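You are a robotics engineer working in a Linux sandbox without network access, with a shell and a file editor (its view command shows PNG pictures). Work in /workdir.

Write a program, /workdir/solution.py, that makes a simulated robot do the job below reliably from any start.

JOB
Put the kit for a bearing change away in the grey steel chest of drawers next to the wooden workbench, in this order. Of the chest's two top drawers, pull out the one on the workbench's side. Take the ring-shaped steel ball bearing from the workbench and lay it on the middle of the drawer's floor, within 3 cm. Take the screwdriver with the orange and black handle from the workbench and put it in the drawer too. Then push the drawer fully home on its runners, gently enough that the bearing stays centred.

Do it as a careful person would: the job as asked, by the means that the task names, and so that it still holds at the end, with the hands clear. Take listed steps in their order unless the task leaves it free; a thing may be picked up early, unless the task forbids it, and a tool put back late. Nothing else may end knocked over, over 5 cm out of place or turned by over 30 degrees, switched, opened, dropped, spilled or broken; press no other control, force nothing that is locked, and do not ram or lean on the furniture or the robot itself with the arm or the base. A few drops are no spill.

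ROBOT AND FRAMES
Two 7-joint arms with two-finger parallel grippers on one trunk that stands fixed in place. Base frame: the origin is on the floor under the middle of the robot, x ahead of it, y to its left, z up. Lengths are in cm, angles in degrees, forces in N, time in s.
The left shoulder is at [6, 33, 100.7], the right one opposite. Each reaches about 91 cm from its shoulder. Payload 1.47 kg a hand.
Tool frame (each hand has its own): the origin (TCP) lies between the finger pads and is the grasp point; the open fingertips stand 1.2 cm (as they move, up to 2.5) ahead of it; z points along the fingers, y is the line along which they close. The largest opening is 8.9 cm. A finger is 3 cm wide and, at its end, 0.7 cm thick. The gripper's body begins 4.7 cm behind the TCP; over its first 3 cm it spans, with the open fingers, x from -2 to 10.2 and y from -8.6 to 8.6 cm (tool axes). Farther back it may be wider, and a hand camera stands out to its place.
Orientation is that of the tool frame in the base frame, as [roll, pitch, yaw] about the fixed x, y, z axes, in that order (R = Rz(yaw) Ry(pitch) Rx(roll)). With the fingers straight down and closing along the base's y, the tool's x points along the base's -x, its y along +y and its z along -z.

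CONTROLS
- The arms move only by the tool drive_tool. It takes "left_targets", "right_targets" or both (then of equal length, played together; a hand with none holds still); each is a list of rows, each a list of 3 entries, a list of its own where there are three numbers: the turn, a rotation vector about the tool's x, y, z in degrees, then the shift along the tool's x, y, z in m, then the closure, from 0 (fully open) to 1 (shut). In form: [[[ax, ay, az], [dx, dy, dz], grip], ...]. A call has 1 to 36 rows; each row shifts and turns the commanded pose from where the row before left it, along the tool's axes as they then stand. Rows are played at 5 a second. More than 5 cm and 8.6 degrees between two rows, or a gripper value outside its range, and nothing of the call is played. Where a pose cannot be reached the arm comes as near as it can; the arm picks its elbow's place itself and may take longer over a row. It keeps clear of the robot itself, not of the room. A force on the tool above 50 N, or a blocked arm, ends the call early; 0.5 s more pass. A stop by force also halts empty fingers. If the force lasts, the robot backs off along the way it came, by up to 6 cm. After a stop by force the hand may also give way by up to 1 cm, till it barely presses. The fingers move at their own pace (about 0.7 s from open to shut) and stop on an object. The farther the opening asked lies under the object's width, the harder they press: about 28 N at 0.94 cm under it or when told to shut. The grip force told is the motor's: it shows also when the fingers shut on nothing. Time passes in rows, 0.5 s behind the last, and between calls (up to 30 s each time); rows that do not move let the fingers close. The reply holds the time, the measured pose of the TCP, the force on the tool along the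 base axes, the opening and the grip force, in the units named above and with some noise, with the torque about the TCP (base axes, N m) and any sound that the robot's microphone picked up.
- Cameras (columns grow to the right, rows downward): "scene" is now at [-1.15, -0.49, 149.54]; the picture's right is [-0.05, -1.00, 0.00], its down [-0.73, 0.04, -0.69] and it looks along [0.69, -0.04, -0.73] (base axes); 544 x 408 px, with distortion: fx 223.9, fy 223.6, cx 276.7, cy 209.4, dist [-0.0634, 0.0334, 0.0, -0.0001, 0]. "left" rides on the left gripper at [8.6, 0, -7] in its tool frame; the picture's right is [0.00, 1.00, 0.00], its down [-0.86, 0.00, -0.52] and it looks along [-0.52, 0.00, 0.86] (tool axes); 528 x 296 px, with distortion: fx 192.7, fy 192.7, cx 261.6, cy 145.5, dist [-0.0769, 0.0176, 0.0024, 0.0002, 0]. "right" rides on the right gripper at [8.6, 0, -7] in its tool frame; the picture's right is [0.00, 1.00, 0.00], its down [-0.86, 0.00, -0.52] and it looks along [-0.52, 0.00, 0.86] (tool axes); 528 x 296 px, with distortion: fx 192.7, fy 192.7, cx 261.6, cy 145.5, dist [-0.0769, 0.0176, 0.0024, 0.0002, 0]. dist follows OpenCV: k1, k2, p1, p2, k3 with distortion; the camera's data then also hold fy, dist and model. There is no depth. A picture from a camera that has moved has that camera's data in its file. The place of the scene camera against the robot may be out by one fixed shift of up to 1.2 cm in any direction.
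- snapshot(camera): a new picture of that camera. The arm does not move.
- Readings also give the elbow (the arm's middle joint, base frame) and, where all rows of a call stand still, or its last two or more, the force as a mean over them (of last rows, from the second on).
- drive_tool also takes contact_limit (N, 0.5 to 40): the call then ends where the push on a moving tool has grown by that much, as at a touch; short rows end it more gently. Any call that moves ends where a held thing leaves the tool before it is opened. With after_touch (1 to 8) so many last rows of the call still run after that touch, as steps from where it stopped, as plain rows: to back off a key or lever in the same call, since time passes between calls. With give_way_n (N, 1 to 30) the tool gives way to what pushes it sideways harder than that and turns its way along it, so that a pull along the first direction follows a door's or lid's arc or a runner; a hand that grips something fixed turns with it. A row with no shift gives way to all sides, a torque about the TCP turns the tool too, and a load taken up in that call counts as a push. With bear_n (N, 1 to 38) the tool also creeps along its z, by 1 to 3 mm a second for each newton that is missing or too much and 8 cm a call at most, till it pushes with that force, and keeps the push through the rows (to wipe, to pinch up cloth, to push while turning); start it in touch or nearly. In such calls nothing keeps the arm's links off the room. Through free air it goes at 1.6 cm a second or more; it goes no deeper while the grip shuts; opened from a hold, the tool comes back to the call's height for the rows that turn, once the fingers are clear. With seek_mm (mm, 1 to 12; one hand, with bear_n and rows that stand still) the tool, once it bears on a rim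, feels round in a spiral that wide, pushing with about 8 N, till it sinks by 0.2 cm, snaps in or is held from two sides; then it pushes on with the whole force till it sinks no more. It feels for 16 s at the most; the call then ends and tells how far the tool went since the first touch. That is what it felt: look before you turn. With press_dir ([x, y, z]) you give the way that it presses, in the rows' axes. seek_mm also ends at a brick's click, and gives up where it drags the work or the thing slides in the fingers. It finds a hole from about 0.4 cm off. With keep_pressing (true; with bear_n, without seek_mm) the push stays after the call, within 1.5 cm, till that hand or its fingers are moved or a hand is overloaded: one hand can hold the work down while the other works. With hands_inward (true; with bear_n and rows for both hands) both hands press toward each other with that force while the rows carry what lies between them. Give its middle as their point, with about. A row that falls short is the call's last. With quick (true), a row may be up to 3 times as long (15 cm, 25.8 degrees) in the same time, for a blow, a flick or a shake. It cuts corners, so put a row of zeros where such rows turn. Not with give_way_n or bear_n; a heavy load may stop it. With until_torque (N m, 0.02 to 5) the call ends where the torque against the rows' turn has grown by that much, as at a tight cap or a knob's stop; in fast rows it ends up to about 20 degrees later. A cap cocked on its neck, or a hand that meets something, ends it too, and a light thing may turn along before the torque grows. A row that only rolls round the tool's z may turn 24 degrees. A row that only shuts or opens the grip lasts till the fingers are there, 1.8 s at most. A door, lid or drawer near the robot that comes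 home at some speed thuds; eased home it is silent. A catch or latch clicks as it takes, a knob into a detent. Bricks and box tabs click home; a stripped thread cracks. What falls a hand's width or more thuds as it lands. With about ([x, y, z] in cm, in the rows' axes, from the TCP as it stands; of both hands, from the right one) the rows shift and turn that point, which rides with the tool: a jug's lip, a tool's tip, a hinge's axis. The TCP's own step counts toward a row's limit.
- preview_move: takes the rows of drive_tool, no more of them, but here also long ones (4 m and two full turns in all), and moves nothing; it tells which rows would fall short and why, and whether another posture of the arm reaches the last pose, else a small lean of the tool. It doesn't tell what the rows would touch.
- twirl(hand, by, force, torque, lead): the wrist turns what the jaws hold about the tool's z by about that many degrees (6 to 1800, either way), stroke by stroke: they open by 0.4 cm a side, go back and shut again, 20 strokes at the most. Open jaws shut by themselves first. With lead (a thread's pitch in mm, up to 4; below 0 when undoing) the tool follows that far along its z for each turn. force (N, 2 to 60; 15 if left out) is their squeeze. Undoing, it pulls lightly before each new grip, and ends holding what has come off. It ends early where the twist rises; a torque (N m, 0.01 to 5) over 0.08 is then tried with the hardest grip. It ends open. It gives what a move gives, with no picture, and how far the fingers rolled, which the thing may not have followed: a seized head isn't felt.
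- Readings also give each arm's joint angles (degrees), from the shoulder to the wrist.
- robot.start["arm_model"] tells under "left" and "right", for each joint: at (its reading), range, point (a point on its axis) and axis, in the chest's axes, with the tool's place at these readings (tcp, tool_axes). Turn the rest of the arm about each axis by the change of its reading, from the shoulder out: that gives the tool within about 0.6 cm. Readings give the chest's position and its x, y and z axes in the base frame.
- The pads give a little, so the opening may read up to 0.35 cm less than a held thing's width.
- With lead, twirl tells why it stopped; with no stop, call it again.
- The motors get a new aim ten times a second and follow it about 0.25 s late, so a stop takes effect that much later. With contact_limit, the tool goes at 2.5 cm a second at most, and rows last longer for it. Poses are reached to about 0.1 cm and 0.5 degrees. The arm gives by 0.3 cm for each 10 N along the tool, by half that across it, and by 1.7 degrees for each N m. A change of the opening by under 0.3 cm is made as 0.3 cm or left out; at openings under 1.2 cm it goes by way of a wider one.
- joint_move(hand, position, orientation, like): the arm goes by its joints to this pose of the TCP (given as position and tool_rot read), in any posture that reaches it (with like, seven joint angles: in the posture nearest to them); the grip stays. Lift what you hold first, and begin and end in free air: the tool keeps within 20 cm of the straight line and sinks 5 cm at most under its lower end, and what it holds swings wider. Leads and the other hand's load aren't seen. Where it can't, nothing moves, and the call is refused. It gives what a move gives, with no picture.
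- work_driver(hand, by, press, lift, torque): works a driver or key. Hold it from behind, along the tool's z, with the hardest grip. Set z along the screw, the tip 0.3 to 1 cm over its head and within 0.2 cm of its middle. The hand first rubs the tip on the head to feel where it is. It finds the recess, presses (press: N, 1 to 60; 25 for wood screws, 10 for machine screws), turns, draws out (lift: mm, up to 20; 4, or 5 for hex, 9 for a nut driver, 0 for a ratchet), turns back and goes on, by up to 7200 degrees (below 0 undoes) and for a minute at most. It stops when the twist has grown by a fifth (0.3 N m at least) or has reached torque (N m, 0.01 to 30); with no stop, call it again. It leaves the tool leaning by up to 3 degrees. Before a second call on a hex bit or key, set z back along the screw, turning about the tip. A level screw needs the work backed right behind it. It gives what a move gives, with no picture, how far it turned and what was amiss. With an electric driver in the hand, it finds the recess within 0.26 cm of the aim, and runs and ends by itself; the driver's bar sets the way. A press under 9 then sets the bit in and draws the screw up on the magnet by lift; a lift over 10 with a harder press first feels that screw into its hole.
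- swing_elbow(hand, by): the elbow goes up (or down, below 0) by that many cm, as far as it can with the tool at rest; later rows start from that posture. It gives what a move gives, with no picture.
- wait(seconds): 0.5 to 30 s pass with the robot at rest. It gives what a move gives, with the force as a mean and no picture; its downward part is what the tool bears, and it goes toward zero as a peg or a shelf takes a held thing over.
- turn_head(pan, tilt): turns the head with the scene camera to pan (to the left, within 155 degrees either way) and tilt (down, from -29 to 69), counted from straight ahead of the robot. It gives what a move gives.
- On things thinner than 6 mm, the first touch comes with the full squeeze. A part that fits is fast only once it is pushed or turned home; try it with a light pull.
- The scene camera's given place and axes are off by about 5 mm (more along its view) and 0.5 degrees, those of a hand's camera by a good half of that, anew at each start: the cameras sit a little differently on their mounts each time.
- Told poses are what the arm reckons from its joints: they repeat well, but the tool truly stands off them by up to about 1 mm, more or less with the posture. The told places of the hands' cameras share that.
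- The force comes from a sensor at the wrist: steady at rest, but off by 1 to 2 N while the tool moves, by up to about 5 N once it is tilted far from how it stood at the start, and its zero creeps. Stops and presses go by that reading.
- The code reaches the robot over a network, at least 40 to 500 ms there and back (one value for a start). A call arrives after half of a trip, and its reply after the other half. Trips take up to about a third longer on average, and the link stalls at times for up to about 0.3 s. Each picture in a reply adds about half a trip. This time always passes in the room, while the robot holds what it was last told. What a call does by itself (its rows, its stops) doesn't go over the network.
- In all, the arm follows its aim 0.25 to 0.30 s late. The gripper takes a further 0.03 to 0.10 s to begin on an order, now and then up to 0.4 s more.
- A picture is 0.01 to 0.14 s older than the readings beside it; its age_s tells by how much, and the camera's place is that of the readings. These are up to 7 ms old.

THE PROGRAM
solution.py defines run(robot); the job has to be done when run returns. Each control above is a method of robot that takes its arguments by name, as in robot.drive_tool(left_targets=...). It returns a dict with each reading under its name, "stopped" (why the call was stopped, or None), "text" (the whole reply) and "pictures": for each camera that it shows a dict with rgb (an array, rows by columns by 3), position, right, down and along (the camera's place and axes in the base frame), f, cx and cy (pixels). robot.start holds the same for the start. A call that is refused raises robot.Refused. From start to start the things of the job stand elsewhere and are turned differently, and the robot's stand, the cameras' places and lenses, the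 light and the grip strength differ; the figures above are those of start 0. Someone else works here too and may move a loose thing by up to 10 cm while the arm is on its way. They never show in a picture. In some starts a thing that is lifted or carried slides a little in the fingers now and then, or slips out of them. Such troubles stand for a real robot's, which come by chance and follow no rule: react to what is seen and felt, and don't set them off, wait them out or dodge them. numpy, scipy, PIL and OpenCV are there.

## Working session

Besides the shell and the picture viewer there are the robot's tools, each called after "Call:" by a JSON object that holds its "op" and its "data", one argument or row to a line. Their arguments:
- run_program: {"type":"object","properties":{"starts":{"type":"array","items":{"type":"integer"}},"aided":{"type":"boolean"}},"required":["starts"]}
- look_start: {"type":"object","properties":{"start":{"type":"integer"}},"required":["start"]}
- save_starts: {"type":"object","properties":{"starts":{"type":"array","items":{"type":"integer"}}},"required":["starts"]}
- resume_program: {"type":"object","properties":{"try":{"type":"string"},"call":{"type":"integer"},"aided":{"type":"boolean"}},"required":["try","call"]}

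Start 0 reads:
t: 0.0
left_position: [31.68, 23.06, 114.9]
left_tool_rot: [-179.9, 0.1, -180.0]
left_wrist_force: [0.0, 0.0, 0.0]
left_torque: [0.0, 0.0, 0.0]
left_grip_width: 8.87
left_gripper_force: 0.1
left_joint angles: [58.6, -40.7, -21.4, 118.2, -14.0, 100.1, -140.4]
left_elbow: [-0.41, 47.08, 126.09]
right_position: [37.57, -11.02, 118.1]
right_tool_rot: [-180.0, 0.0, 180.0]
right_wrist_force: [0.0, 0.0, 0.0]
right_torque: [0.0, 0.0, 0.0]
right_grip_width: 8.87
right_gripper_force: 0.0
right_joint angles: [50.8, -14.4, -12.8, 96.1, -3.2, 98.0, -142.1]
right_elbow: [5.41, -35.49, 130.41]
chest position: [-0.01, -0.0, 100.7]
chest axes: [[1.0, -0.0002, 0.0], [0.0002, 1.0, 0.0], [0.0, 0.0, 1.0]]
head pan, tilt: [-3.1, 46.7]
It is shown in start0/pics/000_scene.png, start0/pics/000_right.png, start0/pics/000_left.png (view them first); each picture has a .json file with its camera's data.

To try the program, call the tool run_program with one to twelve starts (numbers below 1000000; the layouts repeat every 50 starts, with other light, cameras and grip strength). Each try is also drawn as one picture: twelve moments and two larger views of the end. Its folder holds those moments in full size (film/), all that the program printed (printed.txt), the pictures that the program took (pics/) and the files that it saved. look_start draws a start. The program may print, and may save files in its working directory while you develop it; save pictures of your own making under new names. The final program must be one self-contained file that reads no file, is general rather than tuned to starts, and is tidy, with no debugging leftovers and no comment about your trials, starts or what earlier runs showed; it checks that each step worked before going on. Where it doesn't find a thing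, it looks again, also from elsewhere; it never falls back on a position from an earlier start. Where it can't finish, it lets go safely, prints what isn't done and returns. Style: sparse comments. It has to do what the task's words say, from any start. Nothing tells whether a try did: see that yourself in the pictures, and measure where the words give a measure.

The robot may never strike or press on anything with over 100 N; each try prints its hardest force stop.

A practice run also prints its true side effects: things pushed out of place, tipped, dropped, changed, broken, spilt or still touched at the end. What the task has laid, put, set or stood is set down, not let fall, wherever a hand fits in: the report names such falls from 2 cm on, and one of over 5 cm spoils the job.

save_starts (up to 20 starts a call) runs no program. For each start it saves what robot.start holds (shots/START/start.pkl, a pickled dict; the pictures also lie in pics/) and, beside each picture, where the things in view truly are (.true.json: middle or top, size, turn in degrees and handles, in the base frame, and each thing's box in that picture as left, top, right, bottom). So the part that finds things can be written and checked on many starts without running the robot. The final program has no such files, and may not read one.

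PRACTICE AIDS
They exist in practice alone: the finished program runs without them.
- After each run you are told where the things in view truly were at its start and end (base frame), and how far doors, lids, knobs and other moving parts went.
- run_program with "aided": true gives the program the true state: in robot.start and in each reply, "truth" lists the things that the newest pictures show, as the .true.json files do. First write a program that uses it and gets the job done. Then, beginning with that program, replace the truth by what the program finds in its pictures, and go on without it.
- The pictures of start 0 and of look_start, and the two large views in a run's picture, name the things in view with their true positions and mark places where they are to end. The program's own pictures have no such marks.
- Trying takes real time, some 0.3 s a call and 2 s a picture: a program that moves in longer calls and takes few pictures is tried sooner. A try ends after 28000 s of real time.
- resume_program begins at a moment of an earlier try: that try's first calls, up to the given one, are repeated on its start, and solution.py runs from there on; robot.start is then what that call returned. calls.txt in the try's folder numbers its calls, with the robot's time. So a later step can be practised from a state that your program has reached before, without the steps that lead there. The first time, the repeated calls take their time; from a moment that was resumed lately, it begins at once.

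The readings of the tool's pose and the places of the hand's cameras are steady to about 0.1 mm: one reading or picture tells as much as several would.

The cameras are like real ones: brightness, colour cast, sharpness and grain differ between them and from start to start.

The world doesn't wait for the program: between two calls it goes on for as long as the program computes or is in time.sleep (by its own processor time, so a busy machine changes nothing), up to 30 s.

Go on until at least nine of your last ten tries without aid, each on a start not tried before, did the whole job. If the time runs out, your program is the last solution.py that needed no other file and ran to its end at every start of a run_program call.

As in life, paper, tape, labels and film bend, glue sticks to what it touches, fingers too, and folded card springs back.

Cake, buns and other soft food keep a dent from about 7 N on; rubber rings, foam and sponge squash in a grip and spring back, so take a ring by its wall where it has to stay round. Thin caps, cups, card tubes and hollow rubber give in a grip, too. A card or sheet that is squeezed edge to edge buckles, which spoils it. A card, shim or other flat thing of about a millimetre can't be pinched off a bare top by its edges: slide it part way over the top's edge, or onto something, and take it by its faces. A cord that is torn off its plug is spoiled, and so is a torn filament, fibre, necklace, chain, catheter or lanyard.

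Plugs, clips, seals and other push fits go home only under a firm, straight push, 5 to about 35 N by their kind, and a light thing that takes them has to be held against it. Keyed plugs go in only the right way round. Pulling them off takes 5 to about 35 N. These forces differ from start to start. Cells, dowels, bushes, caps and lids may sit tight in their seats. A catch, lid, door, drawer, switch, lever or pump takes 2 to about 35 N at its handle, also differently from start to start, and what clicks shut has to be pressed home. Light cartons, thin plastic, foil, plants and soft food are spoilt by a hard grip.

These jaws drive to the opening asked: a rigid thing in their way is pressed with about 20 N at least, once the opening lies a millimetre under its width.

```bash
cd /workdir; ls -laR . | head -50; cat start0/pics/*.json; nproc; python3 -c "import cv2, numpy, scipy; print(cv2.__version__, numpy.__version__, scipy.__version__)"; python3 --version; pip list 2>/dev/null
```

```text
.:
total 16
drwxr-xr-x  4 agent agent 4096 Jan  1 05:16 .
drwxr-xr-x 22 root  root  4096 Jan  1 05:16 ..
drwxr-xr-x  2 agent agent 4096 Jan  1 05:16 pics
drwxr-xr-x  3 agent agent 4096 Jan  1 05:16 start0

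./pics:
total 8
drwxr-xr-x 2 agent agent 4096 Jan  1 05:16 .
drwxr-xr-x 4 agent agent 4096 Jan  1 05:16 ..

./start0:
total 12
drwxr-xr-x 3 agent agent 4096 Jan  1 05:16 .
drwxr-xr-x 4 agent agent 4096 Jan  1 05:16 ..
drwxr-xr-x 2 agent agent 4096 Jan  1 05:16 pics

./start0/pics:
total 724
drwxr-xr-x 2 agent agent   4096 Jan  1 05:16 .
drwxr-xr-x 3 agent agent   4096 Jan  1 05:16 ..
-rw-r--r-- 1 agent agent    272 Jan  1  1970 000_left.json
-rw-r--r-- 1 agent agent 196040 Jan  1  1970 000_left.png
-rw-r--r-- 1 agent agent    272 Jan  1  1970 000_right.json
-rw-r--r-- 1 agent agent 185161 Jan  1  1970 000_right.png
-rw-r--r-- 1 agent agent    272 Jan  1  1970 000_scene.json
-rw-r--r-- 1 agent agent 335088 Jan  1  1970 000_scene.png
{"position": [23.12, 23.09, 121.87], "right": [0.0012, 1.0, -0.001], "down": [0.8553, -0.0005, 0.5182], "along": [0.5182, -0.0015, -0.8553], "f": 192.7, "cx": 261.6, "cy": 145.5, "fy": 192.7, "dist": [-0.0769, 0.0176, 0.0024, 0.0002, 0], "model": "radial", "age_s": 0.043}{"position": [28.87, -11.12, 125.04], "right": [0.0001, 1.0, -0.0003], "down": [0.8558, 0.0001, 0.5173], "along": [0.5173, -0.0003, -0.8558], "f": 192.7, "cx": 261.6, "cy": 145.5, "fy": 192.7, "dist": [-0.0769, 0.0176, 0.0024, 0.0002, 0], "model": "radial", "age_s": 0.04}{"position": [-1.15, -0.49, 149.54], "right": [-0.0545, -0.9985, 0.0], "down": [-0.7264, 0.0397, -0.6861], "along": [0.6851, -0.0374, -0.7275], "f": 223.9, "cx": 276.7, "cy": 209.4, "fy": 223.6, "dist": [-0.0634, 0.0334, 0.0, -0.0001, 0], "model": "radial", "age_s": 0.03}2
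4.12.0 2.3.5 1.16.1
Python 3.13.15
```

View /workdir/start0/pics/000_scene.png

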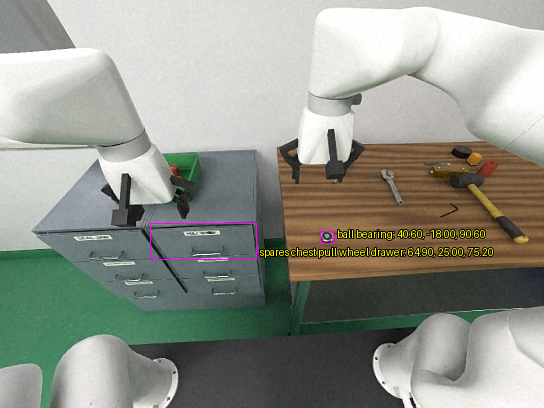

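View /workdir/start0/pics/000_right.png

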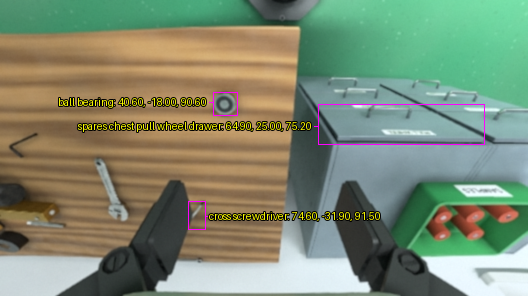

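View /workdir/start0/pics/000_left.png

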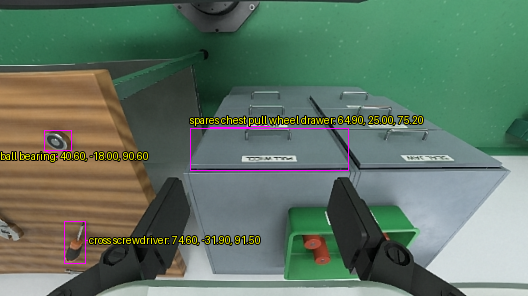

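Call:
{"op": "save_starts", "data": {
  "starts": [0,1,2,3,4,5,6,7,8,9,10,11,12,13,14,15,16,17,18,19]
}}

```text
shots/0: start.pkl, pics/000_scene.true.json, pics/000_right.true.json, pics/000_left.true.json
shots/1: start.pkl, pics/000_scene.true.json, pics/000_right.true.json, pics/000_left.true.json
shots/2: start.pkl, pics/000_scene.true.json, pics/000_right.true.json, pics/000_left.true.json
shots/3: start.pkl, pics/000_scene.true.json, pics/000_right.true.json, pics/000_left.true.json
shots/4: start.pkl, pics/000_scene.true.json, pics/000_right.true.json, pics/000_left.true.json
shots/5: start.pkl, pics/000_scene.true.json, pics/000_right.true.json, pics/000_left.true.json
shots/6: start.pkl, pics/000_scene.true.json, pics/000_right.true.json, pics/000_left.true.json
shots/7: start.pkl, pics/000_scene.true.json, pics/000_right.true.json, pics/000_left.true.json
shots/8: start.pkl, pics/000_scene.true.json, pics/000_right.true.json, pics/000_left.true.json
shots/9: start.pkl, pics/000_scene.true.json, pics/000_right.true.json, pics/000_left.true.json
shots/10: start.pkl, pics/000_scene.true.json, pics/000_right.true.json, pics/000_left.true.json
shots/11: start.pkl, pics/000_scene.true.json, pics/000_right.true.json, pics/000_left.true.json
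shots/12: start.pkl, pics/000_scene.true.json, pics/000_right.true.json, pics/000_left.true.json
shots/13: start.pkl, pics/000_scene.true.json, pics/000_right.true.json, pics/000_left.true.json
shots/14: start.pkl, pics/000_scene.true.json, pics/000_right.true.json, pics/000_left.true.json
shots/15: start.pkl, pics/000_scene.true.json, pics/000_right.true.json, pics/000_left.true.json
shots/16: start.pkl, pics/000_scene.true.json, pics/000_right.true.json, pics/000_left.true.json
shots/17: start.pkl, pics/000_scene.true.json, pics/000_right.true.json, pics/000_left.true.json
shots/18: start.pkl, pics/000_scene.true.json, pics/000_right.true.json, pics/000_left.true.json
shots/19: start.pkl, pics/000_scene.true.json, pics/000_right.true.json, pics/000_left.true.json
```

Call:
{"op": "look_start", "data": {
  "start": 1
}}

```text
t: 0.0
left_position: [33.65, 20.07, 111.94]
left_tool_rot: [-180.0, 0.0, -180.0]
left_wrist_force: [0.0, 0.0, 0.0]
left_torque: [0.0, 0.0, 0.0]
left_grip_width: 8.89
left_gripper_force: 0.0
left_joint angles: [66.7, -38.0, -26.6, 120.5, -16.0, 94.2, -136.1]
left_elbow: [2.49, 47.09, 126.71]
right_position: [37.51, -11.2, 115.56]
right_tool_rot: [-180.0, 0.0, 179.9]
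right_wrist_force: [0.0, 0.0, 0.0]
right_torque: [0.0, 0.0, 0.0]
right_grip_width: 8.89
right_gripper_force: 0.0
right_joint angles: [52.2, -16.4, -14.0, 102.2, -3.9, 93.8, -141.4]
right_elbow: [4.91, -36.5, 130.22]
chest position: [0.01, 0.0, 100.69]
chest axes: [[1.0, 0.0, 0.0], [0.0, 1.0, 0.0], [0.0, 0.0, 1.0]]
head pan, tilt: [2.2, 54.8]
pictures: runs/002_start1/pics/000_scene.png, runs/002_start1/pics/000_right.png, runs/002_start1/pics/000_left.png
```

```bash
cd /workdir; cat shots/0/pics/000_scene.true.json; echo; cat shots/0/pics/000_left.true.json; echo; python3 -c "
import pickle
s=pickle.load(open('shots/0/start.pkl','rb'))
for k,v in s.items():
    if k=='pictures':
        for c,p in v.items(): print(c,{a:(b if a!='rgb' else b.shape) for a,b in p.items()})
    else: print(k,repr(v))
"
```

```text
{"time_s": 0.0, "things": [{"name": "spares chest pull wheel drawer", "centre": [64.9, 25.0, 75.2], "handles": [[46.4, 25.0, 75.0]], "moves": "slides", "axis": [-1.0, 0.0, 0.0], "now": 0.0, "shut_open": [0.0, 33.7], "box": [150, 223, 256, 259]}, {"name": "ball bearing", "centre": [40.6, -18.0, 90.6], "size": [4.2, 4.2, 1.2], "yaw": 99.0, "tilt": 0, "foot_top_z": [90.0, 91.2], "box": [320, 231, 333, 243]}, {"name": "cross screwdriver", "centre": [74.6, -31.9, 91.5], "size": [20.4, 3.4, 3.1], "yaw": 144.0, "tilt": 0, "foot_top_z": [90.0, 93.1], "handles": [[79.2, -35.2, 91.5]]}]}
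{"time_s": 0.0, "things": [{"name": "spares chest pull wheel drawer", "centre": [64.9, 25.0, 75.2], "handles": [[46.4, 25.0, 75.0]], "moves": "slides", "axis": [-1.0, 0.0, 0.0], "now": 0.0, "shut_open": [0.0, 33.7], "box": [190, 128, 348, 170]}, {"name": "ball bearing", "centre": [40.6, -18.0, 90.6], "size": [4.2, 4.2, 1.2], "yaw": 99.0, "tilt": 0, "foot_top_z": [90.0, 91.2], "box": [44, 130, 71, 150]}, {"name": "cross screwdriver", "centre": [74.6, -31.9, 91.5], "size": [20.4, 3.4, 3.1], "yaw": 144.0, "tilt": 0, "foot_top_z": [90.0, 93.1], "handles": [[79.2, -35.2, 91.5]], "box": [64, 221, 85, 263]}]}
stopped None
text 't: 0.0\nleft_position: [31.68, 23.06, 114.9]\nleft_tool_rot: [-179.9, 0.1, -180.0]\nleft_wrist_force: [0.0, 0.0, 0.0]\nleft_torque: [0.0, 0.0, 0.0]\nleft_grip_width: 8.87\nleft_gripper_force: 0.1\nleft_joint angles: [58.6, -40.7, -21.4, 118.2, -14.0, 100.1, -140.4]\nleft_elbow: [-0.41, 47.08, 126.09]\nright_position: [37.57, -11.02, 118.1]\nright_tool_rot: [-180.0, 0.0, 180.0]\nright_wrist_force: [0.0, 0.0, 0.0]\nright_torque: [0.0, 0.0, 0.0]\nright_grip_width: 8.87\nright_gripper_force: 0.0\nright_joint angles: [50.8, -14.4, -12.8, 96.1, -3.2, 98.0, -142.1]\nright_elbow: [5.41, -35.49, 130.41]\nchest position: [-0.01, -0.0, 100.7]\nchest axes: [[1.0, -0.0002, 0.0], [0.0002, 1.0, 0.0], [0.0, 0.0, 1.0]]\nhead pan, tilt: [-3.1, 46.7]'
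t 0.0
left_position [31.68, 23.06, 114.9]
left_tool_rot [-179.9, 0.1, -180.0]
left_wrist_force [0.0, 0.0, 0.0]
left_torque [0.0, 0.0, 0.0]
left_grip_width 8.87
left_gripper_force 0.1
left_joint angles [58.6, -40.7, -21.4, 118.2, -14.0, 100.1, -140.4]
left_elbow [-0.41, 47.08, 126.09]
right_position [37.57, -11.02, 118.1]
right_tool_rot [-180.0, 0.0, 180.0]
right_wrist_force [0.0, 0.0, 0.0]
right_torque [0.0, 0.0, 0.0]
right_grip_width 8.87
right_gripper_force 0.0
right_joint angles [50.8, -14.4, -12.8, 96.1, -3.2, 98.0, -142.1]
right_elbow [5.41, -35.49, 130.41]
chest position [-0.01, -0.0, 100.7]
chest axes [[1.0, -0.0002, 0.0], [0.0002, 1.0, 0.0], [0.0, 0.0, 1.0]]
head pan, tilt [-3.1, 46.7]
scene {'position': array([ -1.15,  -0.49, 149.54]), 'right': array([-0.0545, -0.9985,  0.    ]), 'down': array([-0.7264,  0.0397, -0.6861]), 'along': array([ 0.6851, -0.0374, -0.7275]), 'f': 223.9, 'cx': 276.7, 'cy': 209.4, 'fy': 223.6, 'dist': array([-0.0634,  0.0334,  0.    , -0.0001,  0.    ]), 'model': 'radial', 'age_s': 0.03, 'rgb': (408, 544, 3)}
right {'position': array([ 28.87, -11.12, 125.04]), 'right': array([ 1.e-04,  1.e+00, -3.e-04]), 'down': array([8.558e-01, 1.000e-04, 5.173e-01]), 'along': array([ 5.173e-01, -3.000e-04, -8.558e-01]), 'f': 192.7, 'cx': 261.6, 'cy': 145.5, 'fy': 192.7, 'dist': array([-0.0769,  0.0176,  0.0024,  0.0002,  0.    ]), 'model': 'radial', 'age_s': 0.04, 'rgb': (296, 528, 3)}
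left {'position': array([ 23.12,  23.09, 121.87]), 'right': array([ 0.0012,  1.    , -0.001 ]), 'down': array([ 8.553e-01, -5.000e-04,  5.182e-01]), 'along': array([ 0.5182, -0.0015, -0.8553]), 'f': 192.7, 'cx': 261.6, 'cy': 145.5, 'fy': 192.7, 'dist': array([-0.0769,  0.0176,  0.0024,  0.0002,  0.    ]), 'model': 'radial', 'age_s': 0.043, 'rgb': (296, 528, 3)}
arm_model {'left': {'at': [58.64, -40.66, -21.38, 118.19, -13.96, 100.07, -140.44], 'range': [[-175.0, 175.0], [-116.0, 118.0], [-175.0, 175.0], [-3.0, 181.0], [-175.0, 175.0], [-95.0, 178.0], [-175.0, 175.0]], 'point': [[6.0, 33.0, 0.0], [6.0, 33.0, 0.0], [-3.94, 49.3, 22.23], [-0.37, 47.13, 25.41], [25.78, 27.93, 38.86], [25.78, 27.93, 38.86], [31.65, 23.08, 29.17]], 'axis': [[0.0, 0.0, -1.0], [0.8539, 0.5205, 0.0], [0.3391, -0.5563, -0.7586], [0.6512, 0.7208, -0.2375], [-0.7586, 0.6273, -0.1764], [0.6373, 0.7706, -0.0001], [-0.0012, 0.0011, 1.0]], 'slides': [False, False, False, False, False, False, False], 'tcp': [31.66, 23.06, 14.19], 'tool_axes': [[-1.0, 0.0005, -0.0012], [0.0005, 1.0, -0.0011], [0.0012, -0.0011, -1.0]]}, 'right': {'at': [50.82, -14.4, -12.79, 96.05, -3.21, 98.01, -142.05], 'range': [[-175.0, 175.0], [-116.0, 118.0], [-175.0, 175.0], [-3.0, 181.0], [-175.0, 175.0], [-95.0, 178.0], [-175.0, 175.0]], 'point': [[6.0, -33.0, 0.0], [6.0, -33.0, 0.0], [1.4, -38.65, 28.38], [5.43, -35.54, 29.65], [31.58, -15.67, 42.08], [31.58, -15.67, 42.08], [37.58, -11.0, 32.38]], 'axis': [[0.0, 0.0, 1.0], [-0.7752, 0.6317, 0.0], [-0.1571, -0.1928, 0.9686], [-0.6205, 0.7823, 0.0551], [0.7806, 0.6093, 0.139], [-0.6153, 0.7883, -0.0003], [0.0, -0.0004, -1.0]], 'slides': [False, False, False, False, False, False, False], 'tcp': [37.58, -11.01, 17.4], 'tool_axes': [[-1.0, -0.0005, 0.0], [-0.0005, 1.0, -0.0004], [0.0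, -0.0004, -1.0]]}}
```

Call:
{"op": "save_starts", "data": {
  "starts": [20,21,22,23,24,25,26,27,28,29]
}}

```text
shots/20: start.pkl, pics/000_scene.true.json, pics/000_right.true.json, pics/000_left.true.json
shots/21: start.pkl, pics/000_scene.true.json, pics/000_right.true.json, pics/000_left.true.json
shots/22: start.pkl, pics/000_scene.true.json, pics/000_right.true.json, pics/000_left.true.json
shots/23: start.pkl, pics/000_scene.true.json, pics/000_right.true.json, pics/000_left.true.json
shots/24: start.pkl, pics/000_scene.true.json, pics/000_right.true.json, pics/000_left.true.json
shots/25: start.pkl, pics/000_scene.true.json, pics/000_right.true.json, pics/000_left.true.json
shots/26: start.pkl, pics/000_scene.true.json, pics/000_right.true.json, pics/000_left.true.json
shots/27: start.pkl, pics/000_scene.true.json, pics/000_right.true.json, pics/000_left.true.json
shots/28: start.pkl, pics/000_scene.true.json, pics/000_right.true.json, pics/000_left.true.json
shots/29: start.pkl, pics/000_scene.true.json, pics/000_right.true.json, pics/000_left.true.json
```

```bash
cd /workdir; mkdir -p dev; cat > dev/summ.py <<'E'
import json,pickle,glob
for s in range(30):
    th={}
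    for c in ['scene','left','right']:
        for t in json.load(open(f'shots/{s}/pics/000_{c}.true.json'))['things']:
            th.setdefault(t['name'],t).setdefault('cams',[]).append(c[0])
    st=pickle.load(open(f'shots/{s}/start.pkl','rb'))
    print(s,st['left_position'],st['right_position'],st['head pan, tilt'],st['chest position'])
    for n,t in th.items():
        print('    ',n,{k:v for k,v in t.items() if k not in('name','box','moves','now','tilt')})
E
python3 dev/summ.py
cat > dev/mont.py <<'E'
import pickle,cv2,numpy as np,sys
for k in range(5):
    ims=[pickle.load(open(f'shots/{s}/start.pkl','rb'))['pictures']['scene']['rgb'] for s in range(6*k,6*k+6)]
    m=np.vstack([np.hstack(ims[:3]),np.hstack(ims[3:])])
    cv2.imwrite(f'dev/m{k}.png',m[:,:,::-1])
E
python3 dev/mont.py
```

```text
0 [31.68, 23.06, 114.9] [37.57, -11.02, 118.1] [-3.1, 46.7] [-0.01, -0.0, 100.7]
     spares chest pull wheel drawer {'centre': [64.9, 25.0, 75.2], 'handles': [[46.4, 25.0, 75.0]], 'axis': [-1.0, 0.0, 0.0], 'shut_open': [0.0, 33.7], 'cams': ['s', 'l', 'r']}
     ball bearing {'centre': [40.6, -18.0, 90.6], 'size': [4.2, 4.2, 1.2], 'yaw': 99.0, 'foot_top_z': [90.0, 91.2], 'cams': ['s', 'l', 'r']}
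     cross screwdriver {'centre': [74.6, -31.9, 91.5], 'size': [20.4, 3.4, 3.1], 'yaw': 144.0, 'foot_top_z': [90.0, 93.1], 'handles': [[79.2, -35.2, 91.5]], 'cams': ['s', 'l', 'r']}
1 [33.65, 20.07, 111.94] [37.51, -11.2, 115.56] [2.2, 54.8] [0.01, 0.0, 100.69]
     spares chest pull wheel drawer {'centre': [69.9, 25.0, 75.2], 'handles': [[51.4, 25.0, 75.0]], 'axis': [-1.0, 0.0, 0.0], 'shut_open': [0.0, 33.7], 'cams': ['s', 'l', 'r']}
     ball bearing {'centre': [41.8, -10.5, 90.6], 'size': [4.2, 4.2, 1.2], 'yaw': 123.0, 'foot_top_z': [90.0, 91.2], 'cams': ['s', 'l', 'r']}
     cross screwdriver {'centre': [58.6, -26.6, 91.5], 'size': [20.4, 3.4, 3.1], 'yaw': 27.0, 'foot_top_z': [90.0, 93.1], 'handles': [[53.6, -29.2, 91.5]], 'cams': ['s', 'l', 'r']}
2 [38.16, 26.19, 111.65] [36.76, -13.43, 115.03] [6.8, 61.5] [0.0, -0.0, 100.7]
     spares chest pull wheel drawer {'centre': [69.9, 20.0, 75.2], 'handles': [[51.4, 20.0, 75.0]], 'axis': [-1.0, 0.0, 0.0], 'shut_open': [0.0, 33.7], 'cams': ['s', 'l', 'r']}
     ball bearing {'centre': [36.6, -14.1, 90.6], 'size': [4.2, 4.2, 1.2], 'yaw': -53.0, 'foot_top_z': [90.0, 91.2], 'cams': ['s', 'l', 'r']}
     cross screwdriver {'centre': [56.2, -26.6, 91.5], 'size': [20.4, 3.4, 3.1], 'yaw': 7.0, 'foot_top_z': [90.0, 93.1], 'handles': [[50.6, -27.3, 91.5]], 'cams': ['s', 'l', 'r']}
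     pull wheel {'centre': [74.0, 31.0, 91.4], 'size': [4.4, 4.4, 6.0], 'yaw': -90.0, 'foot_top_z': [88.4, 94.4], 'cams': ['s', 's', 'l', 'l', 'r', 'r']}
     adjustable spanner {'centre': [55.0, -44.5, 90.8], 'size': [20.8, 5.6, 1.5], 'yaw': -5.0, 'foot_top_z': [90.0, 91.5], 'handles': [[51.3, -44.1, 90.5]], 'cams': ['s', 'l', 'r']}
3 [29.13, 26.15, 118.31] [45.76, -6.92, 113.23] [2.8, 53.1] [0.01, 0.0, 100.69]
     spares chest pull wheel drawer {'centre': [64.9, 30.0, 75.2], 'handles': [[46.4, 30.0, 75.0]], 'axis': [-1.0, 0.0, 0.0], 'shut_open': [0.0, 33.7], 'cams': ['s', 'l', 'r']}
     ball bearing {'centre': [31.1, -20.2, 90.6], 'size': [4.2, 4.2, 1.2], 'yaw': 113.0, 'foot_top_z': [90.0, 91.2], 'cams': ['s', 'l', 'r']}
     cross screwdriver {'centre': [54.4, -19.9, 91.5], 'size': [20.4, 3.4, 3.1], 'yaw': 134.0, 'foot_top_z': [90.0, 93.1], 'handles': [[58.4, -23.9, 91.5]], 'cams': ['s', 'l', 'r']}
     adjustable spanner {'centre': [50.0, -35.4, 90.8], 'size': [20.8, 5.6, 1.5], 'yaw': -5.0, 'foot_top_z': [90.0, 91.5], 'handles': [[46.3, -35.0, 90.5]], 'cams': ['s', 'l', 'r']}
4 [31.83, 22.73, 118.74] [38.0, -9.52, 111.43] [12.4, 54.2] [0.01, -0.01, 100.68]
     spares chest pull wheel drawer {'centre': [64.9, 25.0, 75.2], 'handles': [[46.4, 25.0, 75.0]], 'axis': [-1.0, 0.0, 0.0], 'shut_open': [0.0, 33.7], 'cams': ['s', 'l', 'r']}
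     ball bearing {'centre': [36.8, -12.2, 90.6], 'size': [4.2, 4.2, 1.2], 'yaw': -33.0, 'foot_top_z': [90.0, 91.2], 'cams': ['s', 'l', 'r']}
     cross screwdriver {'centre': [70.6, -26.5, 91.5], 'size': [20.4, 3.4, 3.1], 'yaw': 9.0, 'foot_top_z': [90.0, 93.1], 'handles': [[65.0, -27.5, 91.5]], 'cams': ['s', 'l', 'r']}
5 [37.08, 27.71, 113.2] [37.3, -12.02, 114.4] [-2.8, 50.9] [0.0, -0.0, 100.7]
     spares chest pull wheel drawer {'centre': [64.9, 25.0, 75.2], 'handles': [[46.4, 25.0, 75.0]], 'axis': [-1.0, 0.0, 0.0], 'shut_open': [0.0, 33.7], 'cams': ['s', 'l', 'r']}
     ball bearing {'centre': [58.3, -13.1, 90.6], 'size': [4.2, 4.2, 1.2], 'yaw': -49.0, 'foot_top_z': [90.0, 91.2], 'cams': ['s', 'l', 'r']}
     cross screwdriver {'centre': [54.2, -31.8, 91.5], 'size': [20.4, 3.4, 3.1], 'yaw': -69.0, 'foot_top_z': [90.0, 93.1], 'handles': [[52.2, -26.5, 91.5]], 'cams': ['s', 'l', 'r']}
     pull wheel {'centre': [69.0, 36.0, 91.4], 'size': [4.4, 4.4, 6.0], 'yaw': -90.0, 'foot_top_z': [88.4, 94.4], 'cams': ['s', 's', 'l', 'l', 'r', 'r']}
6 [32.52, 21.75, 118.78] [31.84, -3.46, 113.64] [-0.2, 50.1] [0.0, 0.0, 100.71]
     spares chest pull wheel drawer {'centre': [64.9, 30.0, 75.2], 'handles': [[46.4, 30.0, 75.0]], 'axis': [-1.0, 0.0, 0.0], 'shut_open': [0.0, 33.7], 'cams': ['s', 'l', 'r']}
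     ball bearing {'centre': [35.6, -8.7, 90.6], 'size': [4.2, 4.2, 1.2], 'yaw': -168.0, 'foot_top_z': [90.0, 91.2], 'cams': ['s', 'l', 'r']}
     cross screwdriver {'centre': [66.9, -43.4, 91.5], 'size': [20.4, 3.4, 3.1], 'yaw': -77.0, 'foot_top_z': [90.0, 93.1], 'handles': [[65.7, -37.9, 91.5]], 'cams': ['s', 'l', 'r']}
7 [32.67, 21.62, 120.27] [31.8, -3.44, 114.82] [5.1, 48.9] [0.01, 0.0, 100.7]
     spares chest pull wheel drawer {'centre': [69.9, 25.0, 75.2], 'handles': [[51.4, 25.0, 75.0]], 'axis': [-1.0, 0.0, 0.0], 'shut_open': [0.0, 33.7], 'cams': ['s', 'l', 'r']}
     ball bearing {'centre': [62.3, -7.3, 90.6], 'size': [4.2, 4.2, 1.2], 'yaw': 1.0, 'foot_top_z': [90.0, 91.2], 'cams': ['s', 'l', 'r']}
     cross screwdriver {'centre': [75.5, -22.4, 91.5], 'size': [20.4, 3.4, 3.1], 'yaw': 137.0, 'foot_top_z': [90.0, 93.1], 'handles': [[79.7, -26.2, 91.5]], 'cams': ['s', 'l', 'r']}
8 [32.4, 22.0, 117.64] [38.39, -7.61, 113.3] [-4.3, 66.0] [-0.0, -0.0, 100.7]
     spares chest pull wheel drawer {'centre': [64.9, 25.0, 75.2], 'handles': [[46.4, 25.0, 75.0]], 'axis': [-1.0, 0.0, 0.0], 'shut_open': [0.0, 33.7], 'cams': ['s', 'l', 'r']}
     ball bearing {'centre': [39.8, -11.4, 90.6], 'size': [4.2, 4.2, 1.2], 'yaw': -98.0, 'foot_top_z': [90.0, 91.2], 'cams': ['s', 'l', 'r']}
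     cross screwdriver {'centre': [35.4, -32.5, 91.5], 'size': [20.4, 3.4, 3.1], 'yaw': -62.0, 'foot_top_z': [90.0, 93.1], 'handles': [[32.8, -27.5, 91.5]], 'cams': ['s', 'l', 'r']}
9 [34.69, 18.16, 120.34] [38.72, -5.78, 111.74] [2.1, 52.9] [0.0, -0.02, 100.72]
     spares chest pull wheel drawer {'centre': [69.9, 25.0, 75.2], 'handles': [[51.4, 25.0, 75.0]], 'axis': [-1.0, 0.0, 0.0], 'shut_open': [0.0, 33.7], 'cams': ['s', 'l', 'r']}
     ball bearing {'centre': [50.6, -18.1, 90.6], 'size': [4.2, 4.2, 1.2], 'yaw': 107.0, 'foot_top_z': [90.0, 91.2], 'cams': ['s', 'l', 'r']}
     cross screwdriver {'centre': [70.8, -21.2, 91.5], 'size': [20.4, 3.4, 3.1], 'yaw': 95.0, 'foot_top_z': [90.0, 93.1], 'handles': [[71.3, -26.8, 91.5]], 'cams': ['s', 'l', 'r']}
     adjustable spanner {'centre': [55.0, -40.4, 90.8], 'size': [20.8, 5.6, 1.5], 'yaw': -5.0, 'foot_top_z': [90.0, 91.5], 'handles': [[51.3, -40.0, 90.5]], 'cams': ['s', 'l', 'r']}
10 [37.94, 26.51, 117.48] [39.12, -1.03, 118.39] [9.2, 52.4] [-0.01, 0.01, 100.68]
     spares chest pull wheel drawer {'centre': [69.9, 30.0, 75.2], 'handles': [[51.4, 30.0, 75.0]], 'axis': [-1.0, 0.0, 0.0], 'shut_open': [0.0, 33.7], 'cams': ['s', 'l', 'r']}
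     ball bearing {'centre': [57.7, -3.7, 90.6], 'size': [4.2, 4.2, 1.2], 'yaw': -153.0, 'foot_top_z': [90.0, 91.2], 'cams': ['s', 'l', 'r']}
     cross screwdriver {'centre': [69.6, -23.2, 91.5], 'size': [20.4, 3.4, 3.1], 'yaw': 36.0, 'foot_top_z': [90.0, 93.1], 'handles': [[65.0, -26.5, 91.5]], 'cams': ['s', 'l', 'r']}
11 [32.23, 22.33, 118.24] [38.12, -8.92, 114.14] [10.0, 63.9] [-0.03, 0.02, 100.7]
     spares chest pull wheel drawer {'centre': [69.9, 25.0, 75.2], 'handles': [[51.4, 25.0, 75.0]], 'axis': [-1.0, 0.0, 0.0], 'shut_open': [0.0, 33.7], 'cams': ['s', 'l', 'r']}
     ball bearing {'centre': [37.5, -19.0, 90.6], 'size': [4.2, 4.2, 1.2], 'yaw': -174.0, 'foot_top_z': [90.0, 91.2], 'cams': ['s', 'l', 'r']}
     cross screwdriver {'centre': [50.7, -26.5, 91.5], 'size': [20.4, 3.4, 3.1], 'yaw': 62.0, 'foot_top_z': [90.0, 93.1], 'handles': [[48.0, -31.5, 91.5]], 'cams': ['s', 'l', 'r']}
12 [32.69, 21.52, 114.68] [37.68, -10.5, 113.15] [18.0, 52.7] [0.01, 0.01, 100.68]
     spares chest pull wheel drawer {'centre': [56.5, 35.3, 75.2], 'handles': [[43.4, 22.2, 75.0]], 'axis': [-0.71, -0.71, 0.0], 'shut_open': [0.0, 33.7], 'cams': ['s', 'l', 'r']}
     ball bearing {'centre': [66.5, -22.6, 90.6], 'size': [4.2, 4.2, 1.2], 'yaw': 132.0, 'foot_top_z': [90.0, 91.2], 'cams': ['s', 'l', 'r']}
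     cross screwdriver {'centre': [75.2, -5.4, 91.5], 'size': [20.4, 3.4, 3.1], 'yaw': 169.0, 'foot_top_z': [90.0, 93.1], 'handles': [[80.7, -6.6, 91.5]], 'cams': ['s', 'l', 'r']}
     pull wheel {'centre': [51.6, 46.0, 91.4], 'size': [4.4, 4.4, 6.0], 'yaw': -45.0, 'foot_top_z': [88.4, 94.4], 'cams': ['s', 's', 's', 'l', 'l', 'l', 'r', 'r', 'r']}
     sample tote {'centre': [48.1, 55.2, 92.0], 'size': [30.0, 22.0, 8.0], 'yaw': -45.0, 'foot_top_z': [88.0, 96.0], 'cams': ['s', 'l', 'r']}
13 [32.33, 22.08, 118.03] [38.63, -6.31, 111.69] [-4.0, 53.1] [0.01, -0.0, 100.68]
     spares chest pull wheel drawer {'centre': [64.9, 25.0, 75.2], 'handles': [[46.4, 25.0, 75.0]], 'axis': [-1.0, 0.0, 0.0], 'shut_open': [0.0, 33.7], 'cams': ['s', 'l', 'r']}
     ball bearing {'centre': [53.9, -10.5, 90.6], 'size': [4.2, 4.2, 1.2], 'yaw': -74.0, 'foot_top_z': [90.0, 91.2], 'cams': ['s', 'l', 'r']}
     cross screwdriver {'centre': [46.8, -29.0, 91.5], 'size': [20.4, 3.4, 3.1], 'yaw': -48.0, 'foot_top_z': [90.0, 93.1], 'handles': [[43.0, -24.8, 91.5]], 'cams': ['s', 'l', 'r']}
14 [34.92, 30.4, 118.74] [38.11, -8.98, 121.17] [8.0, 49.8] [-0.0, -0.0, 100.7]
     spares chest pull wheel drawer {'centre': [69.9, 25.0, 75.2], 'handles': [[51.4, 25.0, 75.0]], 'axis': [-1.0, 0.0, 0.0], 'shut_open': [0.0, 33.7], 'cams': ['s', 'l', 'r']}
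     ball bearing {'centre': [43.0, -7.6, 90.6], 'size': [4.2, 4.2, 1.2], 'yaw': -50.0, 'foot_top_z': [90.0, 91.2], 'cams': ['s', 'l', 'r']}
     cross screwdriver {'centre': [55.3, -24.3, 91.5], 'size': [20.4, 3.4, 3.1], 'yaw': 146.0, 'foot_top_z': [90.0, 93.1], 'handles': [[60.0, -27.4, 91.5]], 'cams': ['s', 'l', 'r']}
15 [29.6, 25.65, 116.46] [38.46, -7.5, 120.89] [2.1, 50.8] [-0.0, -0.01, 100.7]
     spares chest pull wheel drawer {'centre': [69.9, 30.0, 75.2], 'handles': [[51.4, 30.0, 75.0]], 'axis': [-1.0, 0.0, 0.0], 'shut_open': [0.0, 33.7], 'cams': ['s', 'l', 'r']}
     ball bearing {'centre': [65.1, -10.4, 90.6], 'size': [4.2, 4.2, 1.2], 'yaw': 128.0, 'foot_top_z': [90.0, 91.2], 'cams': ['s', 'l', 'r']}
     cross screwdriver {'centre': [66.8, -21.2, 91.5], 'size': [20.4, 3.4, 3.1], 'yaw': 173.0, 'foot_top_z': [90.0, 93.1], 'handles': [[72.4, -21.9, 91.5]], 'cams': ['s', 'l', 'r']}
16 [33.52, 20.31, 114.63] [37.68, -10.43, 118.05] [7.6, 59.5] [-0.01, 0.01, 100.69]
     spares chest pull wheel drawer {'centre': [64.9, 25.0, 75.2], 'handles': [[46.4, 25.0, 75.0]], 'axis': [-1.0, 0.0, 0.0], 'shut_open': [0.0, 33.7], 'cams': ['s', 'l', 'r']}
     ball bearing {'centre': [45.1, -15.3, 90.6], 'size': [4.2, 4.2, 1.2], 'yaw': -110.0, 'foot_top_z': [90.0, 91.2], 'cams': ['s', 'l', 'r']}
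     cross screwdriver {'centre': [60.9, -31.8, 91.5], 'size': [20.4, 3.4, 3.1], 'yaw': 59.0, 'foot_top_z': [90.0, 93.1], 'handles': [[58.0, -36.7, 91.5]], 'cams': ['s', 'l', 'r']}
17 [33.82, 31.6, 115.82] [31.97, -1.28, 120.34] [16.8, 65.3] [-0.01, 0.0, 100.7]
     spares chest pull wheel drawer {'centre': [64.9, 30.0, 75.2], 'handles': [[46.4, 30.0, 75.0]], 'axis': [-1.0, 0.0, 0.0], 'shut_open': [0.0, 33.7], 'cams': ['s', 'l', 'r']}
     ball bearing {'centre': [51.2, -12.6, 90.6], 'size': [4.2, 4.2, 1.2], 'yaw': 59.0, 'foot_top_z': [90.0, 91.2], 'cams': ['s', 'l', 'r']}
     cross screwdriver {'centre': [42.1, -21.6, 91.5], 'size': [20.4, 3.4, 3.1], 'yaw': 0.0, 'foot_top_z': [90.0, 93.1], 'handles': [[36.4, -21.6, 91.5]], 'cams': ['s', 'l', 'r']}
     pull wheel {'centre': [69.0, 41.0, 91.4], 'size': [4.4, 4.4, 6.0], 'yaw': -90.0, 'foot_top_z': [88.4, 94.4], 'cams': ['s', 'l', 'r']}
18 [40.82, 32.66, 111.34] [48.76, -8.58, 111.79] [10.4, 56.9] [-0.01, 0.0, 100.69]
     spares chest pull wheel drawer {'centre': [69.9, 25.0, 75.2], 'handles': [[51.4, 25.0, 75.0]], 'axis': [-1.0, 0.0, 0.0], 'shut_open': [0.0, 33.7], 'cams': ['s', 'l', 'r']}
     ball bearing {'centre': [65.5, -9.7, 90.6], 'size': [4.2, 4.2, 1.2], 'yaw': -176.0, 'foot_top_z': [90.0, 91.2], 'cams': ['s', 'l', 'r']}
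     cross screwdriver {'centre': [61.5, -22.4, 91.5], 'size': [20.4, 3.4, 3.1], 'yaw': 155.0, 'foot_top_z': [90.0, 93.1], 'handles': [[66.6, -24.8, 91.5]], 'cams': ['s', 'l', 'r']}
     pull wheel {'centre': [74.0, 36.0, 91.4], 'size': [4.4, 4.4, 6.0], 'yaw': -90.0, 'foot_top_z': [88.4, 94.4], 'cams': ['s', 's', 's', 'l', 'l', 'l', 'r', 'r', 'r']}
     adjustable spanner {'centre': [55.0, -42.6, 90.8], 'size': [20.8, 5.6, 1.5], 'yaw': -5.0, 'foot_top_z': [90.0, 91.5], 'handles': [[51.3, -42.2, 90.5]], 'cams': ['s', 'l', 'r']}
     sample tote {'centre': [78.0, 45.0, 92.0], 'size': [30.0, 22.0, 8.0], 'yaw': -90.0, 'foot_top_z': [88.0, 96.0], 'cams': ['s', 'l', 'r']}
19 [33.84, 19.73, 117.91] [37.42, -11.49, 113.16] [-6.6, 51.9] [-0.02, -0.01, 100.7]
     spares chest pull wheel drawer {'centre': [69.9, 20.0, 75.2], 'handles': [[51.4, 20.0, 75.0]], 'axis': [-1.0, 0.0, 0.0], 'shut_open': [0.0, 33.7], 'cams': ['s', 'l', 'r']}
     ball bearing {'centre': [48.7, -14.6, 90.6], 'size': [4.2, 4.2, 1.2], 'yaw': -94.0, 'foot_top_z': [90.0, 91.2], 'cams': ['s', 'l', 'r']}
     cross screwdriver {'centre': [46.9, -33.8, 91.5], 'size': [20.4, 3.4, 3.1], 'yaw': 113.0, 'foot_top_z': [90.0, 93.1], 'handles': [[49.1, -39.0, 91.5]], 'cams': ['s', 'l', 'r']}
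20 [36.93, 13.0, 114.96] [35.14, -17.21, 115.64] [-3.7, 48.7] [-0.0, 0.01, 100.7]
     spares chest pull wheel drawer {'centre': [69.9, 20.0, 75.2], 'handles': [[51.4, 20.0, 75.0]], 'axis': [-1.0, 0.0, 0.0], 'shut_open': [0.0, 33.7], 'cams': ['s', 'l', 'r']}
     ball bearing {'centre': [58.9, -30.5, 90.6], 'size': [4.2, 4.2, 1.2], 'yaw': -104.0, 'foot_top_z': [90.0, 91.2], 'cams': ['s', 'l', 'r']}
     cross screwdriver {'centre': [68.9, -40.6, 91.5], 'size': [20.4, 3.4, 3.1], 'yaw': 92.0, 'foot_top_z': [90.0, 93.1], 'handles': [[69.1, -46.3, 91.5]], 'cams': ['s', 'l', 'r']}
21 [34.83, 17.93, 110.93] [38.11, -9.05, 115.26] [-5.4, 59.2] [-0.01, 0.0, 100.7]
     spares chest pull wheel drawer {'centre': [69.9, 25.0, 75.2], 'handles': [[51.4, 25.0, 75.0]], 'axis': [-1.0, 0.0, 0.0], 'shut_open': [0.0, 33.7], 'cams': ['s', 'l', 'r']}
     ball bearing {'centre': [40.2, -26.7, 90.6], 'size': [4.2, 4.2, 1.2], 'yaw': -30.0, 'foot_top_z': [90.0, 91.2], 'cams': ['s', 'l', 'r']}
     cross screwdriver {'centre': [56.1, -19.7, 91.5], 'size': [20.4, 3.4, 3.1], 'yaw': 52.0, 'foot_top_z': [90.0, 93.1], 'handles': [[52.6, -24.2, 91.5]], 'cams': ['s', 'l', 'r']}
22 [33.85, 19.66, 117.18] [36.69, -13.62, 111.09] [-1.7, 46.0] [-0.01, 0.01, 100.71]
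     spares chest pull wheel drawer {'centre': [84.9, 25.0, 75.2], 'handles': [[66.4, 25.0, 75.0]], 'axis': [-1.0, 0.0, 0.0], 'shut_open': [0.0, 33.7], 'cams': ['s', 'l', 'r']}
     ball bearing {'centre': [54.3, -18.8, 90.6], 'size': [4.2, 4.2, 1.2], 'yaw': 105.0, 'foot_top_z': [90.0, 91.2], 'cams': ['s', 'l', 'r']}
     cross screwdriver {'centre': [63.1, -28.7, 91.5], 'size': [20.4, 3.4, 3.1], 'yaw': 180.0, 'foot_top_z': [90.0, 93.1], 'handles': [[68.7, -28.7, 91.5]], 'cams': ['s', 'l', 'r']}
23 [28.85, 26.49, 118.63] [31.88, -3.2, 116.95] [9.3, 63.7] [-0.01, 0.0, 100.68]
     spares chest pull wheel drawer {'centre': [64.9, 25.0, 75.2], 'handles': [[46.4, 25.0, 75.0]], 'axis': [-1.0, 0.0, 0.0], 'shut_open': [0.0, 33.7], 'cams': ['s', 'l', 'r']}
     ball bearing {'centre': [53.4, -11.0, 90.6], 'size': [4.2, 4.2, 1.2], 'yaw': -80.0, 'foot_top_z': [90.0, 91.2], 'cams': ['s', 'l', 'r']}
     cross screwdriver {'centre': [34.8, -19.7, 91.5], 'size': [20.4, 3.4, 3.1], 'yaw': -149.0, 'foot_top_z': [90.0, 93.1], 'handles': [[39.6, -16.8, 91.5]], 'cams': ['s', 'l', 'r']}
24 [36.92, 36.34, 115.06] [38.6, -6.43, 116.06] [6.2, 61.1] [-0.0, -0.0, 100.69]
     spares chest pull wheel drawer {'centre': [64.9, 30.0, 75.2], 'handles': [[46.4, 30.0, 75.0]], 'axis': [-1.0, 0.0, 0.0], 'shut_open': [0.0, 33.7], 'cams': ['s', 'l', 'r']}
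     ball bearing {'centre': [37.1, -12.2, 90.6], 'size': [4.2, 4.2, 1.2], 'yaw': 78.0, 'foot_top_z': [90.0, 91.2], 'cams': ['s', 'l', 'r']}
     cross screwdriver {'centre': [51.4, -22.4, 91.5], 'size': [20.4, 3.4, 3.1], 'yaw': 90.0, 'foot_top_z': [90.0, 93.1], 'handles': [[51.4, -28.1, 91.5]], 'cams': ['s', 'l', 'r']}
     pull wheel {'centre': [69.0, 41.0, 91.4], 'size': [4.4, 4.4, 6.0], 'yaw': -90.0, 'foot_top_z': [88.4, 94.4], 'cams': ['s', 's', 'l', 'l', 'r', 'r']}
25 [35.64, 16.26, 112.27] [36.59, -13.91, 115.26] [0.9, 47.3] [-0.01, -0.03, 100.71]
     spares chest pull wheel drawer {'centre': [69.9, 20.0, 75.2], 'handles': [[51.4, 20.0, 75.0]], 'axis': [-1.0, 0.0, 0.0], 'shut_open': [0.0, 33.7], 'cams': ['s', 'l', 'r']}
     ball bearing {'centre': [58.7, -27.3, 90.6], 'size': [4.2, 4.2, 1.2], 'yaw': 139.0, 'foot_top_z': [90.0, 91.2], 'cams': ['s', 'l', 'r']}
     cross screwdriver {'centre': [72.3, -33.8, 91.5], 'size': [20.4, 3.4, 3.1], 'yaw': 145.0, 'foot_top_z': [90.0, 93.1], 'handles': [[76.9, -37.1, 91.5]], 'cams': ['s', 'l', 'r']}
26 [31.87, 22.84, 120.34] [38.81, -5.15, 111.55] [0.3, 47.3] [0.01, -0.02, 100.7]
     spares chest pull wheel drawer {'centre': [69.9, 25.0, 75.2], 'handles': [[51.4, 25.0, 75.0]], 'axis': [-1.0, 0.0, 0.0], 'shut_open': [0.0, 33.7], 'cams': ['s', 'l', 'r']}
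     ball bearing {'centre': [57.2, -17.5, 90.6], 'size': [4.2, 4.2, 1.2], 'yaw': -27.0, 'foot_top_z': [90.0, 91.2], 'cams': ['s', 'l', 'r']}
     cross screwdriver {'centre': [74.0, -21.3, 91.5], 'size': [20.4, 3.4, 3.1], 'yaw': -133.0, 'foot_top_z': [90.0, 93.1], 'handles': [[77.8, -17.1, 91.5]], 'cams': ['s', 'l', 'r']}
27 [29.21, 26.05, 117.32] [39.08, -1.56, 118.32] [-0.5, 43.6] [-0.01, -0.0, 100.72]
     spares chest pull wheel drawer {'centre': [84.9, 35.0, 75.2], 'handles': [[66.4, 35.0, 75.0]], 'axis': [-1.0, 0.0, 0.0], 'shut_open': [0.0, 33.7], 'cams': ['s', 'l', 'r']}
     ball bearing {'centre': [65.4, 2.4, 90.6], 'size': [4.2, 4.2, 1.2], 'yaw': 83.0, 'foot_top_z': [90.0, 91.2], 'cams': ['s', 'l', 'r']}
     cross screwdriver {'centre': [55.8, -35.1, 91.5], 'size': [20.4, 3.4, 3.1], 'yaw': 78.0, 'foot_top_z': [90.0, 93.1], 'handles': [[54.7, -40.6, 91.5]], 'cams': ['s', 'l', 'r']}
28 [34.11, 19.23, 111.67] [37.41, -11.37, 116.87] [1.4, 49.2] [0.01, 0.0, 100.7]
     spares chest pull wheel drawer {'centre': [64.9, 25.0, 75.2], 'handles': [[46.4, 25.0, 75.0]], 'axis': [-1.0, 0.0, 0.0], 'shut_open': [0.0, 33.7], 'cams': ['s', 'l', 'r']}
     ball bearing {'centre': [30.4, -12.5, 90.6], 'size': [4.2, 4.2, 1.2], 'yaw': 96.0, 'foot_top_z': [90.0, 91.2], 'cams': ['s', 'l', 'r']}
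     cross screwdriver {'centre': [63.3, -43.0, 91.5], 'size': [20.4, 3.4, 3.1], 'yaw': 51.0, 'foot_top_z': [90.0, 93.1], 'handles': [[59.7, -47.4, 91.5]], 'cams': ['s', 'l', 'r']}
     pull wheel {'centre': [69.0, 36.0, 91.4], 'size': [4.4, 4.4, 6.0], 'yaw': -90.0, 'foot_top_z': [88.4, 94.4], 'cams': ['s', 'l', 'r']}
29 [32.92, 21.17, 118.04] [37.95, -9.42, 120.08] [3.6, 48.8] [0.01, 0.01, 100.7]
     spares chest pull wheel drawer {'centre': [69.9, 25.0, 75.2], 'handles': [[51.4, 25.0, 75.0]], 'axis': [-1.0, 0.0, 0.0], 'shut_open': [0.0, 33.7], 'cams': ['s', 'l', 'r']}
     ball bearing {'centre': [61.7, -12.0, 90.6], 'size': [4.2, 4.2, 1.2], 'yaw': 25.0, 'foot_top_z': [90.0, 91.2], 'cams': ['s', 'l', 'r']}
     cross screwdriver {'centre': [55.2, -29.1, 91.5], 'size': [20.4, 3.4, 3.1], 'yaw': 68.0, 'foot_top_z': [90.0, 93.1], 'handles': [[53.1, -34.3, 91.5]], 'cams': ['s', 'l', 'r']}
```

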